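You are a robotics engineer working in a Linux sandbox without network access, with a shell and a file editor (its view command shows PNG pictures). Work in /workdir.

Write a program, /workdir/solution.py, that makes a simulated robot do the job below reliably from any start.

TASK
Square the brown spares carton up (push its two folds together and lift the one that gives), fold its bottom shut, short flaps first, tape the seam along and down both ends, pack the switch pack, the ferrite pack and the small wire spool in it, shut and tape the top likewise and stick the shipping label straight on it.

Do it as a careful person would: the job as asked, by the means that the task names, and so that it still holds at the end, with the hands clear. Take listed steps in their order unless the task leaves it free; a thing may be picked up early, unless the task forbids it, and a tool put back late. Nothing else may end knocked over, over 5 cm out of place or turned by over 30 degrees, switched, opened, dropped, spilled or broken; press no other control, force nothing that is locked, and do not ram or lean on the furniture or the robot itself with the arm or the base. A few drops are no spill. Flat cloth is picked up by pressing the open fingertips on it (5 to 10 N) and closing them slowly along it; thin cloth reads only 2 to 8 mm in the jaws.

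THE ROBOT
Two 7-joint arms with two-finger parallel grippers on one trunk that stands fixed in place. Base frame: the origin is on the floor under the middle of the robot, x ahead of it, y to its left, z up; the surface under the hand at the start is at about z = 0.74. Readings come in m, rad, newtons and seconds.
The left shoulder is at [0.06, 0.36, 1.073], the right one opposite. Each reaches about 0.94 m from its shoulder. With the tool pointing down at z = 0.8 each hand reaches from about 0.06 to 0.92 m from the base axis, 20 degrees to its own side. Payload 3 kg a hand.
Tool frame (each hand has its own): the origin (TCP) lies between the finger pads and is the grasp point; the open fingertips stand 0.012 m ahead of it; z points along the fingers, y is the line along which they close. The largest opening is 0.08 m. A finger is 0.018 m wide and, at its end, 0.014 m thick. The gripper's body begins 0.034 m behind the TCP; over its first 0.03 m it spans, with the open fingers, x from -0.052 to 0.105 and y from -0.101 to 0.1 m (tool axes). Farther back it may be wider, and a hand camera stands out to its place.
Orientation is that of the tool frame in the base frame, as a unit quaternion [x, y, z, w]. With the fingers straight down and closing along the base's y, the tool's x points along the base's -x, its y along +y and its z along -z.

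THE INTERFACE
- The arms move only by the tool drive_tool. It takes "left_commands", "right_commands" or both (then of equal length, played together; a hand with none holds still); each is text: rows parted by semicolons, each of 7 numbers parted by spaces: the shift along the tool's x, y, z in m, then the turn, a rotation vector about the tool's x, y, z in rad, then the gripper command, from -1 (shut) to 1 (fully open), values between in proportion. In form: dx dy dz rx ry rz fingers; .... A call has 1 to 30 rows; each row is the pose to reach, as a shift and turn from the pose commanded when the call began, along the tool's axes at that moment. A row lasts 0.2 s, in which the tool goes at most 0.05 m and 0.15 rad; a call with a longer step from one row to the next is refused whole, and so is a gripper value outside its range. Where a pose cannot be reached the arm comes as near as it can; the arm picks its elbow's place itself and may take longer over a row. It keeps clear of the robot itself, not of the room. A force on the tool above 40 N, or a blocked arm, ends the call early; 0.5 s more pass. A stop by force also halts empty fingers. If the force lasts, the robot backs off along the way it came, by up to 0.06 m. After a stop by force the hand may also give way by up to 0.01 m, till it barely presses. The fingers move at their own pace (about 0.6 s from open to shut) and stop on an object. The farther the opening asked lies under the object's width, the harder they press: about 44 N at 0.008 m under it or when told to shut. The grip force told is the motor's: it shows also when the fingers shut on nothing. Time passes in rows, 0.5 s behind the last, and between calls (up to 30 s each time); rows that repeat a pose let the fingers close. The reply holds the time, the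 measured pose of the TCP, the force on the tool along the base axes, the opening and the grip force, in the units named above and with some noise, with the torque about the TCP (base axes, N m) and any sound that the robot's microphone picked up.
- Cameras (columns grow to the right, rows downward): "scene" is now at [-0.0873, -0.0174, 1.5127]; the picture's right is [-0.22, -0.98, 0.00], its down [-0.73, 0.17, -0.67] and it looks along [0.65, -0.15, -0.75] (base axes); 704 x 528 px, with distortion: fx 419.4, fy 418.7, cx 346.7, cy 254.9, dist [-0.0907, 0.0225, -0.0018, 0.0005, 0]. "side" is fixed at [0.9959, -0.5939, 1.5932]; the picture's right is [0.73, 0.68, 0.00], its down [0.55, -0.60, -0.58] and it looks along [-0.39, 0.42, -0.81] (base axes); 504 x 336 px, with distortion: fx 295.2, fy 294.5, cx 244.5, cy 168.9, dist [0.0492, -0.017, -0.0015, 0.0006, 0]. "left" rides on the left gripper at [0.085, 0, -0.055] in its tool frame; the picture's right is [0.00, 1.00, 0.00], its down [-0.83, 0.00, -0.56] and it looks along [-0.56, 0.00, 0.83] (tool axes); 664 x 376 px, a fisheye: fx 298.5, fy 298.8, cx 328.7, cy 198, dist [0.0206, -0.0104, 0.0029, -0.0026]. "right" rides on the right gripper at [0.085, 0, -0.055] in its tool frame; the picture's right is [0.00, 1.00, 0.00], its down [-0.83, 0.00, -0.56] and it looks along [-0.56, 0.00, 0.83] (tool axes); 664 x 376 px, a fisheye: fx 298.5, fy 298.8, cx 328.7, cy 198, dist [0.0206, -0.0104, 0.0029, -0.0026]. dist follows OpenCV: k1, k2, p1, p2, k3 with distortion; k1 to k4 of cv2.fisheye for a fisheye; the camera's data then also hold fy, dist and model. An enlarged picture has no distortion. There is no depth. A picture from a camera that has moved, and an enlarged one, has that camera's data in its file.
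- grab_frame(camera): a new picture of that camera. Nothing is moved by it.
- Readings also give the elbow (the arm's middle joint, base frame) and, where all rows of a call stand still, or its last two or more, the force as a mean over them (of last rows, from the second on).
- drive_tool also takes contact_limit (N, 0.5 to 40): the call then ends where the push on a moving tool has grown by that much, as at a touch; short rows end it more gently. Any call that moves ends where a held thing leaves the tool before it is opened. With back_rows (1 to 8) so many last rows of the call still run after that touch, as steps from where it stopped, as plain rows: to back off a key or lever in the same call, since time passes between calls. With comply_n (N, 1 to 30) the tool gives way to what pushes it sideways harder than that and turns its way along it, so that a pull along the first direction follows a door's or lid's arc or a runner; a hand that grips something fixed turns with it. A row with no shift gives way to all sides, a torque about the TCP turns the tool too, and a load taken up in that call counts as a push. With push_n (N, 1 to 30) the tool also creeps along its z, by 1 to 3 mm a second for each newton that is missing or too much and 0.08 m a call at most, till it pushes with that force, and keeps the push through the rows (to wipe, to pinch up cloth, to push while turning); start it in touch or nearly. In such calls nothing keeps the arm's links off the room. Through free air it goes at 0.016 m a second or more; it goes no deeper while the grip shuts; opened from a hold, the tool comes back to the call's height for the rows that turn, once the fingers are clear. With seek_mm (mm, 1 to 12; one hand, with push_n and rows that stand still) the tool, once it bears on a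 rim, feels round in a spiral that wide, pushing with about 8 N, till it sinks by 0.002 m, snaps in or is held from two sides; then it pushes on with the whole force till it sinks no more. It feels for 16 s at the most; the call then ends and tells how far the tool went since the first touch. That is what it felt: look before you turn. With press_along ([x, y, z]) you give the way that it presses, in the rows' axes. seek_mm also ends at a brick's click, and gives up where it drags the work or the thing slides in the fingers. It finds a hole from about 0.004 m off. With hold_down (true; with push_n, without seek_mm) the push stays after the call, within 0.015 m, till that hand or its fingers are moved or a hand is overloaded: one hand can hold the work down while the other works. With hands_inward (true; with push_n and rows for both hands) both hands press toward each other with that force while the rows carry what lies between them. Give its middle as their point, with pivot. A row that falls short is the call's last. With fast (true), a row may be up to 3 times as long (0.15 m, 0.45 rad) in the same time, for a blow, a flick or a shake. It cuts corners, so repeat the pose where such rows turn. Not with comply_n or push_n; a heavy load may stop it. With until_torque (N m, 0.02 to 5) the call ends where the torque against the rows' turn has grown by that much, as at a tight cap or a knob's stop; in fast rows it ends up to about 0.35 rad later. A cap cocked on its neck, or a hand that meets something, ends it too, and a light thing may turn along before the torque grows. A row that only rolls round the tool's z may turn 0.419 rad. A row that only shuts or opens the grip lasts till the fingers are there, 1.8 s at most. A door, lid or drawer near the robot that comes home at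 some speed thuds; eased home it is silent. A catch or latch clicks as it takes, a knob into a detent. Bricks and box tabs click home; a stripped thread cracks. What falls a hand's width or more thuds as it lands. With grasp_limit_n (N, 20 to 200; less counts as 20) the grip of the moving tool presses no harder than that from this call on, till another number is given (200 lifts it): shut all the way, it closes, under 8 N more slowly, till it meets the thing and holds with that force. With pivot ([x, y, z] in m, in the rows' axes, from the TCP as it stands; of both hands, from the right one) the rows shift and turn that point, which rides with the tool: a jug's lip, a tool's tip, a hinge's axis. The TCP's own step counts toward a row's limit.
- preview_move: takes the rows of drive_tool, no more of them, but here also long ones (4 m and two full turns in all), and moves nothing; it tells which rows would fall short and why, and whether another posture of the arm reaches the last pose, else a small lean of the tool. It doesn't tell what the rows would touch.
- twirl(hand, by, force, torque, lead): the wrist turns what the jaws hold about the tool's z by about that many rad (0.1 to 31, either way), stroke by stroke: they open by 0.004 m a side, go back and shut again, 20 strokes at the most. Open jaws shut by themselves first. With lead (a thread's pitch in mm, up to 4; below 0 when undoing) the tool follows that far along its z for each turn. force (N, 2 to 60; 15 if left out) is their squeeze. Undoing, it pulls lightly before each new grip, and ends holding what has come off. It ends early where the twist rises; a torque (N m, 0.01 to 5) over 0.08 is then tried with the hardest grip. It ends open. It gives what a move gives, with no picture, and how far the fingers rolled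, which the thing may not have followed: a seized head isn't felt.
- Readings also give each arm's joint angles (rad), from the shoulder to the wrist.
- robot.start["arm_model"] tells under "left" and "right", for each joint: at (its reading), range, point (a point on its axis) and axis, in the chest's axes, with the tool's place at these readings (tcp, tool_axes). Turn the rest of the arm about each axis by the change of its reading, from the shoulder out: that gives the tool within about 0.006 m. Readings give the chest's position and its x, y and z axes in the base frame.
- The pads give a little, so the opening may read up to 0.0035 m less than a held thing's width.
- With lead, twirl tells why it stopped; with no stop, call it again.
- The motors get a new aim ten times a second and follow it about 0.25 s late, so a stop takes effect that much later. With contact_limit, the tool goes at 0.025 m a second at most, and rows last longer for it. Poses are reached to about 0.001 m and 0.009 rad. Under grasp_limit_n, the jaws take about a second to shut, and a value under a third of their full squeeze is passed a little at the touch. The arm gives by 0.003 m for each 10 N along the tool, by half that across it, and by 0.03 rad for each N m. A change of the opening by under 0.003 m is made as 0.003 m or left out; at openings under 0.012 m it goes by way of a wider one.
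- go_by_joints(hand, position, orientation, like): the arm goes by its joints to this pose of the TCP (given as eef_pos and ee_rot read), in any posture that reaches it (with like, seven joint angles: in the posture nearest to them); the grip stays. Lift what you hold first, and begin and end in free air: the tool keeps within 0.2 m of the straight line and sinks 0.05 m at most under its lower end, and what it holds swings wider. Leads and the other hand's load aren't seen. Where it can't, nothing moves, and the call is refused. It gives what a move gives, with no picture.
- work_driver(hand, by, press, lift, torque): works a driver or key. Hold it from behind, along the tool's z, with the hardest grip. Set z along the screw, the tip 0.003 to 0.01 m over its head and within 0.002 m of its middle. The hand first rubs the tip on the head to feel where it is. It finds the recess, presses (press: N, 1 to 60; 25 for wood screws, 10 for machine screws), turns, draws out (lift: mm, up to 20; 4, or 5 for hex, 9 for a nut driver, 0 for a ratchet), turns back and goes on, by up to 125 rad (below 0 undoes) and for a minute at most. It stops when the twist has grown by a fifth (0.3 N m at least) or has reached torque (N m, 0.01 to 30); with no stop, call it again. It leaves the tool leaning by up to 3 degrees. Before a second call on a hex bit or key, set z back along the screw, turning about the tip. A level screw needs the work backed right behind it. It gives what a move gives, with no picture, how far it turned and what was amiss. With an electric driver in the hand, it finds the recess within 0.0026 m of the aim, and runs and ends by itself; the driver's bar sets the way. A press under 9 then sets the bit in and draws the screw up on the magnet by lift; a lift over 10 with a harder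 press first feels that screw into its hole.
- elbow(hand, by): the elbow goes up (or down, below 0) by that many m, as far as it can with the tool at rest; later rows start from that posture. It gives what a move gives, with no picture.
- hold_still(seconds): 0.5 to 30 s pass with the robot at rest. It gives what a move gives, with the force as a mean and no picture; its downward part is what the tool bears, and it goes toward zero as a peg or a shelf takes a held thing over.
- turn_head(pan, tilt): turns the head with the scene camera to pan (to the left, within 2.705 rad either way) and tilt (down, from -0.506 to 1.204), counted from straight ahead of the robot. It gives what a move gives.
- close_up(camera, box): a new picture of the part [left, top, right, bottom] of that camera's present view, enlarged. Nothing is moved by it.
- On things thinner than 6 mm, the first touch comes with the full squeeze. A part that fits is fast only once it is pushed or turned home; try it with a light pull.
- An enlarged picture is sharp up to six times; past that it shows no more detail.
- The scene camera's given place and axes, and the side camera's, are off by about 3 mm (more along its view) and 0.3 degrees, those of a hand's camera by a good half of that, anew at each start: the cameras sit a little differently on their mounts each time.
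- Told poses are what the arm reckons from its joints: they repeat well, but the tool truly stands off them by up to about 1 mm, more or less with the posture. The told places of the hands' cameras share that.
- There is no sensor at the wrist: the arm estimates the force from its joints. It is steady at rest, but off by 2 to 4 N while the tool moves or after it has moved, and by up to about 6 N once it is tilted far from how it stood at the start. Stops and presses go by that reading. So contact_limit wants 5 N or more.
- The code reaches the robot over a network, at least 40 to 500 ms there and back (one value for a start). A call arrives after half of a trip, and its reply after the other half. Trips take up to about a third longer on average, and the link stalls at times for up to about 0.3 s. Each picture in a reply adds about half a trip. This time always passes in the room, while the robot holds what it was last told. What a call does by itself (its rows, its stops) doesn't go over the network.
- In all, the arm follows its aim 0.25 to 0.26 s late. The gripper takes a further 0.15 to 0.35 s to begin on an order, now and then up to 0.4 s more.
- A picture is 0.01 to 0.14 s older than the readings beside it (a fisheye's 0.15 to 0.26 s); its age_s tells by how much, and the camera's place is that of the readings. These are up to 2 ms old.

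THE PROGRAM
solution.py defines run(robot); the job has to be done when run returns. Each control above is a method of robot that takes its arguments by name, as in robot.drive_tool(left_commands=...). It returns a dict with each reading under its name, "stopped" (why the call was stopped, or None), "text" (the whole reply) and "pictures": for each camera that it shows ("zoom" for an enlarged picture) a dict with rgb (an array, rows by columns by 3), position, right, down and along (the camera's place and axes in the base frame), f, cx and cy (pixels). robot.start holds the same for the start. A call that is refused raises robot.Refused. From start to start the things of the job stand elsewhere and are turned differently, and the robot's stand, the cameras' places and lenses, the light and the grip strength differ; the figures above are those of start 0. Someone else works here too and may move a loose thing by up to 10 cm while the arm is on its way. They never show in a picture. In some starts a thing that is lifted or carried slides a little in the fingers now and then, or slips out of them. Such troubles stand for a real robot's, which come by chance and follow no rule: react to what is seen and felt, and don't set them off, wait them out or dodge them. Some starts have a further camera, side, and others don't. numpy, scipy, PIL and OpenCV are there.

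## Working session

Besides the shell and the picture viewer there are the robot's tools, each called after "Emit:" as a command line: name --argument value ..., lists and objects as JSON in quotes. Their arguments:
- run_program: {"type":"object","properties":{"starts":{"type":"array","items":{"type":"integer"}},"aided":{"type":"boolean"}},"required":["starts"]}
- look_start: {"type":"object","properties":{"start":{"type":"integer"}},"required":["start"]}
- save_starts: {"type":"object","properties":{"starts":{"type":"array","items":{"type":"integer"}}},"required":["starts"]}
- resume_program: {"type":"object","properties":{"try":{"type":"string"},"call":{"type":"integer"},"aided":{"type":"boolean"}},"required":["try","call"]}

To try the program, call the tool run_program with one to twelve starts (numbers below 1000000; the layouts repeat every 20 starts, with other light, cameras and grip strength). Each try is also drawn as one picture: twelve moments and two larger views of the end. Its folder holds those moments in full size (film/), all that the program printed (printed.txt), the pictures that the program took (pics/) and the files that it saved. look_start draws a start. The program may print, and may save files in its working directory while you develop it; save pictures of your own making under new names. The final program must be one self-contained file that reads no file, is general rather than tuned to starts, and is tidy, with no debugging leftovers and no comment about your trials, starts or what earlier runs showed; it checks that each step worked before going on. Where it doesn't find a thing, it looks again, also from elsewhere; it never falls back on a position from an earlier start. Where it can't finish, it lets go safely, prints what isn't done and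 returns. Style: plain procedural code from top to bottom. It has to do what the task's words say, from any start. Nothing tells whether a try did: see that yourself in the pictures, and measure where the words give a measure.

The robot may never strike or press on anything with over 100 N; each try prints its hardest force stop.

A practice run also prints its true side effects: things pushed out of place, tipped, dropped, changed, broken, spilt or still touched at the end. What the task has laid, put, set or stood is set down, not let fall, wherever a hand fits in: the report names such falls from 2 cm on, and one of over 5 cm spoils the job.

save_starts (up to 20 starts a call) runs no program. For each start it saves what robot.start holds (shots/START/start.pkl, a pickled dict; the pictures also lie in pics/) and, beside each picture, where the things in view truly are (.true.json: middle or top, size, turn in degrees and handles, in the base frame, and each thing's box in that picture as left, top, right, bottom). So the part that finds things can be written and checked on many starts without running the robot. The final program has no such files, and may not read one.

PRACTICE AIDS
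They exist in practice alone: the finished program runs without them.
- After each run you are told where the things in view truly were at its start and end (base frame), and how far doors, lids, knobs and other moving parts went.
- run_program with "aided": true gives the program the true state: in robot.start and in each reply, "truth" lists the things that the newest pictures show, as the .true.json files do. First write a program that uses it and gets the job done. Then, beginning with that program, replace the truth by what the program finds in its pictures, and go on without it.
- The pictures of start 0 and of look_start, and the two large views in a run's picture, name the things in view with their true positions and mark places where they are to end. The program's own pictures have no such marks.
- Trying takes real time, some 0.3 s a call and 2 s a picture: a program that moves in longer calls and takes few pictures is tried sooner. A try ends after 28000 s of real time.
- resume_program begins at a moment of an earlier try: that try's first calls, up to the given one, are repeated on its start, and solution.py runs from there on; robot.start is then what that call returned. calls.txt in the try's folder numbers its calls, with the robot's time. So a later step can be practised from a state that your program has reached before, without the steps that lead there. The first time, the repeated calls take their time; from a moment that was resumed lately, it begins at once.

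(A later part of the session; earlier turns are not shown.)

```bash
cd /workdir
for s in 42 43 45 50 51 59; do echo "=== $s"; grep -n "handle\|TROUBLE\|^== \(recover\|turn_gun\|put_gun\|lay_tape\)\|left the tool\|thud\|tape gun/" runs/074_start$s/log.txt | grep -v "^[0-9]*:Trouble\|see_handle:" | cut -d: -f2- | cut -c1-130 | head -${N:-34}; done
```

```text
=== 42
  see#2 tape gun/0 s q0.96 (0.727 -0.523) 5  [t0:0.47]
== lay_tape  #106 t=219
  see#108 tape gun/0 r q0.88 (0.728 -0.529) 6 ERR -2.9 1.9 0.4 [t1:0.46 t3:0.29]
  see#110 tape gun/0 r q0.68 (0.729 -0.529) 6 ERR -1.7 1.9 0.3 [t2:0.64 t3:0.53]
#118 TROUBLE the gun does not sit in the jaws t=243 L [ 0.5633 -0.1681  0.9239] [-0.8 -0.2  8.3] w0.0794 R [ 0.7886 -0.1524  1.136
== put_gun_back  #119 t=246
   >>#122 ['heard: thud', 'stopped in row 11 (right hand): the held thing left the tool; the commanded pose is now the measured on
#123 TROUBLE a move ended early (stopped in row 11 (right hand): the held thing left the tool; the commanded pose is now the measu
== recover_gun  #132 t=271
  see#133 tape gun/1 s q0.75 (0.703 -0.368) -32  [t2:0.74 t0:0.41]
  see#135 tape gun/1 s q0.75 (0.710 -0.365) -33  [t2:0.71 t0:0.50]
== turn_gun_over  #135 t=277
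  see#139 tape gun/1 r q0.89 (0.709 -0.374) -34 ERR -4.6 1.2 -0.8 [t3:0.52 t2:0.38]
  see#141 tape gun/1 r q0.68 (0.710 -0.373) -34 ERR -3.0 2.9 -1.1 [t3:0.47 t2:0.39]
#149 TROUBLE the gun does not sit in the jaws t=308 L [0.3999 0.5999 1.15  ] [-0.7 -1.9 -1.4] w0.0796 R [0.4497 0.0073 1.213 ] [-0
#152 TROUBLE a move ended early (stopped in row 22 (right hand): the force on the tool passed its limit at 55 N (the readings are 
== recover_gun  #163 t=342
  see#164 tape gun/1 s q0.78 (0.716 -0.363) -34  [t1:0.76 t2:0.63]
  see#166 tape gun/1 s q0.81 (0.715 -0.362) -34  [t1:0.78 t2:0.69]
== turn_gun_over  #166 t=347
  see#170 tape gun/1 r q0.89 (0.713 -0.374) -35 ERR -3.4 2.7 -0.7 [t3:0.44 t2:0.36]
  see#172 tape gun/1 r q0.67 (0.717 -0.377) -35 ERR 1.4 -0.0 -0.7 [t3:0.61 t0:0.47]
#180 TROUBLE the gun does not sit in the jaws t=379 L [0.4003 0.5998 1.1501] [0.3 2.6 1.7] w0.0796 R [0.4506 0.0069 1.2127] [-0.5 
=== 43
  see#2 tape gun/0 s q0.96 (0.493 -0.592) -16 ERR 7.9 5.1 0.2 
#26 TROUBLE a move ended early (stopped in row 17 (left hand): the force on the tool passed its limit at 40 N (the readings are fr
== lay_tape  #121 t=252
  see#125 tape gun/0 r q0.90 (0.483 -0.599) -16 ERR -1.6 -2.2 0.5 [t1:0.46 t3:0.25]
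  see#127 tape gun/0 r q0.70 (0.484 -0.599) -15 ERR -1.2 -2.2 0.6 [t2:0.64 t3:0.48]
   >>#133 ['heard: thud', 'stopped in row 8 (right hand): the held thing left the tool; the commanded pose is now the measured one
#134 TROUBLE a move ended early (stopped in row 8 (right hand): the held thing left the tool; the commanded pose is now the measur
== recover_gun  #143 t=298
  see#144 tape gun/0 s q0.96 (0.567 -0.524) -3 ERR 4.7 4.5 0.2 [t0:0.29 t2:0.25]
  see#148 tape gun/0 r q0.90 (0.561 -0.531) -2 ERR -0.9 -3.1 0.7 [t1:0.47 t2:0.28]
  see#150 tape gun/0 r q0.71 (0.562 -0.530) -2 ERR -0.1 -2.4 0.8 [t2:0.64 t3:0.45]
== put_gun_back  #155 t=320
  see#160 tape gun/0 r q0.85 (0.483 -0.601) -15 ERR -0.9 -2.0 0.3 [t1:0.51 t2:0.42]
== lay_tape  #183 t=379
  see#187 tape gun/0 r q0.86 (0.483 -0.601) -15 ERR -0.6 -2.3 0.2 [t1:0.54 t2:0.51]
  see#189 tape gun/0 r q0.69 (0.483 -0.601) -15 ERR -0.6 -2.2 0.4 [t2:0.64 t3:0.55]
  #196 handle 4.0 -0.0103
  #229 handle 4.4 -0.0095
== put_gun_back  #229 t=466
  see#236 tape gun/0 r q0.86 (0.484 -0.603) -14 ERR -1.8 -2.2 1.0 [t1:0.47 t2:0.40]
#241 TROUBLE a move ended early (out of reach) t=496 L [ 0.3585 -0.2298  0.9766] [0.  1.5 1.4] w0.0798 R [ 0.6218 -0.2613  0.9765]
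== lay_tape  #401 t=820
  see#403 tape gun/0 r q0.86 (0.485 -0.603) -14 ERR -1.1 -2.2 0.9 [t1:0.51 t2:0.51]
  see#405 tape gun/0 r q0.73 (0.485 -0.603) -14 ERR -0.7 -2.4 1.1 [t2:0.64 t3:0.55]
  #412 handle 18.5 -0.0041
== put_gun_back  #412 t=842
  see#418 tape gun/0 r q0.91 (0.490 -0.604) -12 ERR -0.5 -2.4 0.8 [t1:0.55 t2:0.29]
  see#422 tape gun/0 r q0.86 (0.491 -0.604) -12 ERR -0.2 -2.4 0.6 [t1:0.51 t2:0.51]
  see#424 tape gun/0 r q0.70 (0.491 -0.604) -12 ERR -0.3 -2.3 0.8 [t2:0.64 t3:0.55]
  #431 handle 17.8 -0.0056
== put_gun_back  #431 t=881
  see#438 tape gun/0 r q0.91 (0.497 -0.609) -12 ERR -0.2 -2.5 0.4 [t1:0.54 t2:0.28]
  see#442 tape gun/0 r q0.84 (0.497 -0.608) -12 ERR 0.0 -2.4 0.2 [t1:0.52 t2:0.50]
  see#444 tape gun/0 r q0.69 (0.497 -0.609) -12 ERR -0.0 -2.8 0.3 [t2:0.62 t3:0.45]
=== 45
  see#2 tape gun/0 s q0.96 (0.679 -0.605) -8  
== lay_tape  #97 t=193
  see#101 tape gun/0 r q0.88 (0.674 -0.606) -7 ERR 1.1 2.2 0.6 [t1:0.53 t2:0.37]
  see#103 tape gun/0 r q0.73 (0.674 -0.606) -7 ERR 1.2 1.8 0.6 [t2:0.61 t3:0.52]
   >>#109 ['heard: thud', 'stopped in row 12 (right hand): the held thing left the tool; the commanded pose is now the measured on
#110 TROUBLE a move ended early (stopped in row 12 (right hand): the held thing left the tool; the commanded pose is now the measu
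== recover_gun  #119 t=240
  see#120 tape gun/3 s q0.54 (0.616 -0.427) 152 ERR 67.4 -26.6 -21.6 [t2:0.47 t0:0.36]
  see#122 tape gun/3 s q0.65 (0.623 -0.415) 162 ERR 73.8 -15.2 -12.0 [t2:0.56 t0:0.32]
  see#126 tape gun/3 sr q0.48 (0.545 -0.396) -10 ERR -4.2 4.1 -3.8 [t1:0.32 t0:0.15]
#130 TROUBLE the tape gun was not found t=265 L [0.4001 0.5999 1.1499] [ 1.3 -1.3 -0.9] w0.0799 R [ 0.3997 -0.6002  1.1501] [0.  0
== recover_gun  #139 t=280
  see#140 tape gun/3 s q0.65 (0.623 -0.415) 162 ERR 73.9 -15.3 -12.0 [t2:0.58 t0:0.32]
  see#142 tape gun/3 s q0.65 (0.622 -0.415) 162 ERR 73.4 -15.0 -11.9 [t2:0.57 t0:0.31]
  see#146 tape gun/3 sr q0.50 (0.545 -0.396) -10 ERR -3.7 4.4 -3.9 [t1:0.31 t0:0.16]
#150 TROUBLE the tape gun was not found t=305 L [0.4008 0.5992 1.1502] [1.  0.  1.5] w0.0799 R [ 0.4001 -0.6001  1.1498] [-0.2  1.
== recover_gun  #159 t=320
  see#160 tape gun/3 s q0.66 (0.545 -0.395) -10 ERR -4.2 5.3 -3.9 [t2:0.57 t0:0.32]
  see#162 tape gun/3 s q0.62 (0.623 -0.415) 162 ERR 73.6 -15.0 -12.0 [t2:0.56 t0:0.31]
  see#166 tape gun/3 sr q0.47 (0.545 -0.396) -10 ERR -4.3 4.0 -3.7 [t1:0.31 t0:0.18]
#170 TROUBLE the tape gun was not found t=345 L [0.4002 0.5998 1.1501] [ 0.9 -0.6  0.5] w0.0799 R [ 0.4002 -0.5999  1.1495] [0.  0
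== recover_gun  #179 t=360
  see#180 tape gun/3 s q0.66 (0.545 -0.395) -10 ERR -4.5 5.4 -3.9 [t2:0.57 t0:0.30]
  see#182 tape gun/3 s q0.63 (0.622 -0.415) 162 ERR 73.5 -15.1 -12.0 [t2:0.58 t0:0.30]
  see#186 tape gun/3 sr q0.47 (0.545 -0.396) -10 ERR -4.3 4.3 -3.9 [t1:0.30 t0:0.17]
#190 TROUBLE the tape gun was not found t=386 L [0.3998 0.6002 1.1498] [1.  0.1 0.4] w0.0799 R [ 0.4002 -0.6001  1.1498] [-0.3  0.
=== 50
  see#2 tape gun/0 s q0.98 (0.761 -0.586) -4 ERR 11.1 -5.2 -0.5 [t0:0.30]
== lay_tape  #93 t=174
  see#97 tape gun/0 r q0.91 (0.751 -0.581) -3 ERR 1.2 0.1 0.2 [t3:0.46 t2:0.39]
  see#99 tape gun/0 r q0.59 (0.749 -0.580) -3 ERR -1.5 0.8 0.4 [t0:0.59 t2:0.66]
  #106 handle 0.1 -0.0062
  #137 handle 0.0 -0.0047
== put_gun_back  #137 t=258
   >>#140 ['heard: thud', 'stopped in row 7 (right hand): the held thing left the tool; the commanded pose is now the measured one
#141 TROUBLE a move ended early (stopped in row 7 (right hand): the held thing left the tool; the commanded pose is now the measur
== recover_gun  #150 t=282
  see#151 tape gun/0 s q0.45 (0.923 -0.320) 8  [t3:0.51 t2:0.48]
  see#153 tape gun/1 s q0.74 (0.790 -0.601) -176  [t3:0.60 t2:0.53]
== turn_gun_over  #153 t=287
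#157 TROUBLE a move ended early (out of reach) t=301 L [0.3998 0.6002 1.1499] [-0.8 -0.5  1.5] w0.0800 R [ 0.794  -0.5668  1.0365]
== recover_gun  #166 t=320
  see#167 tape gun/1 s q0.72 (0.793 -0.603) -176  [t3:0.62 t2:0.51]
  see#169 tape gun/1 s q0.72 (0.793 -0.603) -176  [t3:0.66 t2:0.51]
== turn_gun_over  #169 t=325
#171 TROUBLE a move ended early (out of reach) t=334 L [0.401  0.5987 1.1498] [ 0.3 -0.3  1.4] w0.0800 R [ 0.7838 -0.6122  1.0349]
== recover_gun  #180 t=353
  see#181 tape gun/1 s q0.71 (0.790 -0.603) -176  [t3:0.62 t2:0.55]
  see#183 tape gun/1 s q0.71 (0.790 -0.602) -176  [t3:0.66 t2:0.53]
== turn_gun_over  #183 t=359
#187 TROUBLE a move ended early (out of reach) t=372 L [0.4002 0.5999 1.1499] [-0.3 -0.1  0.7] w0.0800 R [ 0.7935 -0.5679  1.0364]
== recover_gun  #196 t=390
  see#197 tape gun/1 s q0.71 (0.790 -0.602) -176  [t3:0.65 t0:0.41]
  see#199 tape gun/1 s q0.73 (0.789 -0.602) -176  [t3:0.65 t2:0.48]
== turn_gun_over  #199 t=396
#203 TROUBLE a move ended early (out of reach) t=410 L [0.3998 0.5998 1.1498] [ 0.2 -0.9  0.6] w0.0800 R [ 0.7938 -0.5697  1.0364]
=== 51
  see#2 tape gun/0 s q0.95 (0.574 -0.603) -12  [t0:0.29]
== lay_tape  #102 t=199
  see#106 tape gun/0 r q0.85 (0.575 -0.607) -11 ERR -0.1 1.5 0.6 [t1:0.47 t2:0.38]
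  see#108 tape gun/0 r q0.71 (0.575 -0.607) -12 ERR -0.1 1.0 0.5 [t2:0.64 t3:0.52]
#116 TROUBLE the gun does not sit in the jaws t=225 L [ 0.4928 -0.2484  0.9233] [-0.4 -0.4  9. ] w0.0794 R [ 0.7025 -0.1616  1.136
== put_gun_back  #117 t=226
  see#124 tape gun/0 r q0.83 (0.576 -0.605) -11 ERR 0.3 1.5 0.9 [t1:0.47 t2:0.39]
== lay_tape  #153 t=298
  see#155 tape gun/0 r q0.83 (0.576 -0.605) -11 ERR 0.1 1.6 0.9 [t1:0.50 t2:0.39]
  see#157 tape gun/0 r q0.70 (0.576 -0.606) -11 ERR -0.2 1.4 0.8 [t2:0.63 t3:0.48]
  #164 handle 6.0 -0.0186
== put_gun_back  #164 t=319
  see#171 tape gun/0 r q0.83 (0.579 -0.606) -10 ERR 0.4 1.4 0.5 [t1:0.48 t2:0.38]
  see#173 tape gun/0 r q0.86 (0.579 -0.606) -11 ERR -0.2 1.4 0.4 [t1:0.55 t2:0.50]
  see#175 tape gun/0 r q0.71 (0.578 -0.606) -11 ERR -0.7 1.1 0.4 [t2:0.64 t1:0.41]
  #182 handle 9.9 -0.0158
== put_gun_back  #182 t=349
  see#189 tape gun/0 r q0.87 (0.582 -0.605) -10 ERR 0.1 1.3 0.8 [t1:0.55 t2:0.36]
  see#191 tape gun/0 r q0.85 (0.583 -0.605) -10 ERR 0.7 1.3 0.5 [t1:0.56 t2:0.41]
  see#193 tape gun/0 r q0.70 (0.582 -0.605) -10 ERR 0.1 1.1 0.6 [t2:0.62 t3:0.50]
#201 TROUBLE the gun does not sit in the jaws t=379 L [ 0.479  -0.2351  0.9233] [ 0.1 -0.3  8.6] w0.0794 R [ 0.6946 -0.1494  1.137
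== put_gun_back  #202 t=381
  see#209 tape gun/0 r q0.84 (0.583 -0.604) -10 ERR -0.5 0.8 0.9 [t1:0.47 t2:0.39]
== lay_tape  #238 t=453
  see#242 tape gun/0 r q0.85 (0.583 -0.604) -10 ERR 0.0 0.7 0.8 [t1:0.46 t2:0.44]
  see#244 tape gun/0 r q0.67 (0.583 -0.604) -10 ERR 0.2 0.8 0.8 [t2:0.64 t3:0.55]
#252 TROUBLE the gun does not sit in the jaws t=478 L [ 0.4672 -0.2192  0.9235] [-0.1  0.3  9.2] w0.0794 R [ 0.6785 -0.1355  1.136
== put_gun_back  #253 t=479
  see#260 tape gun/0 r q0.86 (0.581 -0.603) -10 ERR -0.5 1.0 0.3 [t1:0.47 t2:0.41]
== lay_tape  #289 t=551
  see#293 tape gun/0 r q0.86 (0.583 -0.603) -10 ERR 0.8 1.4 0.4 [t1:0.48 t2:0.40]
  see#295 tape gun/0 r q0.68 (0.582 -0.603) -10 ERR -0.1 1.1 0.4 [t2:0.63 t3:0.48]
#303 TROUBLE the gun does not sit in the jaws t=576 L [ 0.4553 -0.2036  0.9234] [0.6 0.8 9.5] w0.0794 R [ 0.6668 -0.12    1.1365] 
== put_gun_back  #304 t=578
=== 59
  see#2 tape gun/0 s q0.96 (0.512 -0.577) -4  
== lay_tape  #112 t=249
  see#116 tape gun/0 r q0.92 (0.504 -0.567) -3 ERR 1.3 1.5 0.9 [t2:0.46 t3:0.42]
  see#118 tape gun/0 r q0.70 (0.503 -0.566) -3 ERR 0.2 1.9 1.0 [t2:0.62 t3:0.52]
  #125 handle 14.5 -0.0072
== put_gun_back  #125 t=276
  see#132 tape gun/0 r q0.93 (0.507 -0.564) -2 ERR 0.8 1.9 0.8 [t1:0.48 t2:0.40]
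  see#134 tape gun/0 r q0.87 (0.507 -0.564) -2 ERR 0.8 1.9 0.7 [t1:0.47 t2:0.39]
  see#136 tape gun/0 r q0.70 (0.507 -0.564) -2 ERR 0.7 2.2 0.8 [t2:0.65 t3:0.55]
  #143 handle 14.3 -0.0075
== put_gun_back  #143 t=310
  see#150 tape gun/0 r q0.93 (0.511 -0.562) -1 ERR 0.9 1.8 1.0 [t1:0.59 t2:0.38]
  see#154 tape gun/0 r q0.92 (0.511 -0.562) -1 ERR 1.4 1.6 0.9 [t2:0.50 t1:0.42]
  see#156 tape gun/0 r q0.70 (0.510 -0.562) -1 ERR 0.5 2.1 1.0 [t2:0.67 t3:0.54]
  #163 handle 14.4 -0.0068
== put_gun_back  #163 t=349
  see#170 tape gun/0 r q0.92 (0.514 -0.560) 0 ERR 1.4 2.4 1.2 [t1:0.55 t2:0.38]
#171 TROUBLE the tape gun keeps sliding in the jaws t=363 L [ 0.4717 -0.2914  0.9236] [-1.7  0.5  9.2] w0.0800 R [ 0.4621 -0.5779 
== lay_tape  #203 t=440
  see#207 tape gun/0 r q0.91 (0.514 -0.560) -0 ERR 1.1 2.3 1.0 [t1:0.50 t2:0.40]
  see#209 tape gun/0 r q0.71 (0.514 -0.559) 0 ERR 0.8 2.6 1.1 [t2:0.65 t3:0.54]
  #216 handle 14.6 -0.0067
== put_gun_back  #216 t=467
  see#223 tape gun/0 r q0.91 (0.518 -0.559) 1 ERR 0.7 1.5 0.3 [t1:0.52 t2:0.32]
  see#225 tape gun/0 r q0.91 (0.518 -0.558) 1 ERR 1.0 1.9 0.2 [t1:0.49 t2:0.39]
  see#227 tape gun/0 r q0.70 (0.518 -0.558) 1 ERR 0.8 1.9 0.4 [t2:0.60 t3:0.52]
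  #234 handle 14.4 -0.0075
== put_gun_back  #234 t=502
  see#241 tape gun/0 r q0.92 (0.522 -0.556) 2 ERR 0.8 2.1 0.4 [t1:0.51 t2:0.40]
  see#243 tape gun/0 r q0.92 (0.522 -0.556) 2 ERR 1.0 2.0 0.2 [t1:0.46 t2:0.39]
  see#245 tape gun/0 r q0.70 (0.522 -0.556) 2 ERR 0.6 2.2 0.4 [t2:0.65 t3:0.50]
  #252 handle 14.3 -0.0077
== put_gun_back  #252 t=537
  see#259 tape gun/0 r q0.95 (0.523 -0.554) 4 ERR 0.3 2.0 0.7 [t1:0.53 t2:0.37]
```

```bash
cd /workdir; ls; ls dev; wc -l dev/p*.py
```

```text
dev
last.sh
mk.sh
mk2.sh
pics
runs
shots
solution.py
start0
tl.sh
aided.py
caps.py
dbg.py
dry.py
dry2.py
e1.py
e10.py
e11.py
e12.py
e13.py
e14.py
e15.py
e16.py
e17.py
e18.py
e19.py
e2.py
e20.py
e21.py
e22.py
e23.py
e24.py
e25.py
e26.py
e27.py
e28.py
e29.py
e3.py
e30.py
e31.py
e32.py
e33.py
e34.py
e35.py
e36.py
e37.py
e38.py
e4.py
e5.py
e6.py
e7.py
e8.py
e9.py
fitik.py
fitik2.py
kin.py
lib0.py
old
p1_motion.py
p2_vision.py
p3_job.py
r1.py
rect.py
sheet.py
steps.py
study1.py
t1.py
t10.py
t11.py
t12.py
t13.py
t14.py
t15.py
t16.py
t17.py
t2.py
t20.py
t21.py
t22.py
t23.py
t24.py
t25.py
t26.py
t27.py
t28.py
t29.py
t3.py
t30.py
t31.py
t32.py
t33.py
t34.py
t35.py
t4.py
t5.py
t6.py
t7.py
t8.py
t9.py
util.py
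vutil.py
x1.py
x2.py
x3.py
x4.py
x5.py
x6.py
x7.py
  397 dev/p1_motion.py
  327 dev/p2_vision.py
  769 dev/p3_job.py
 1493 total
```

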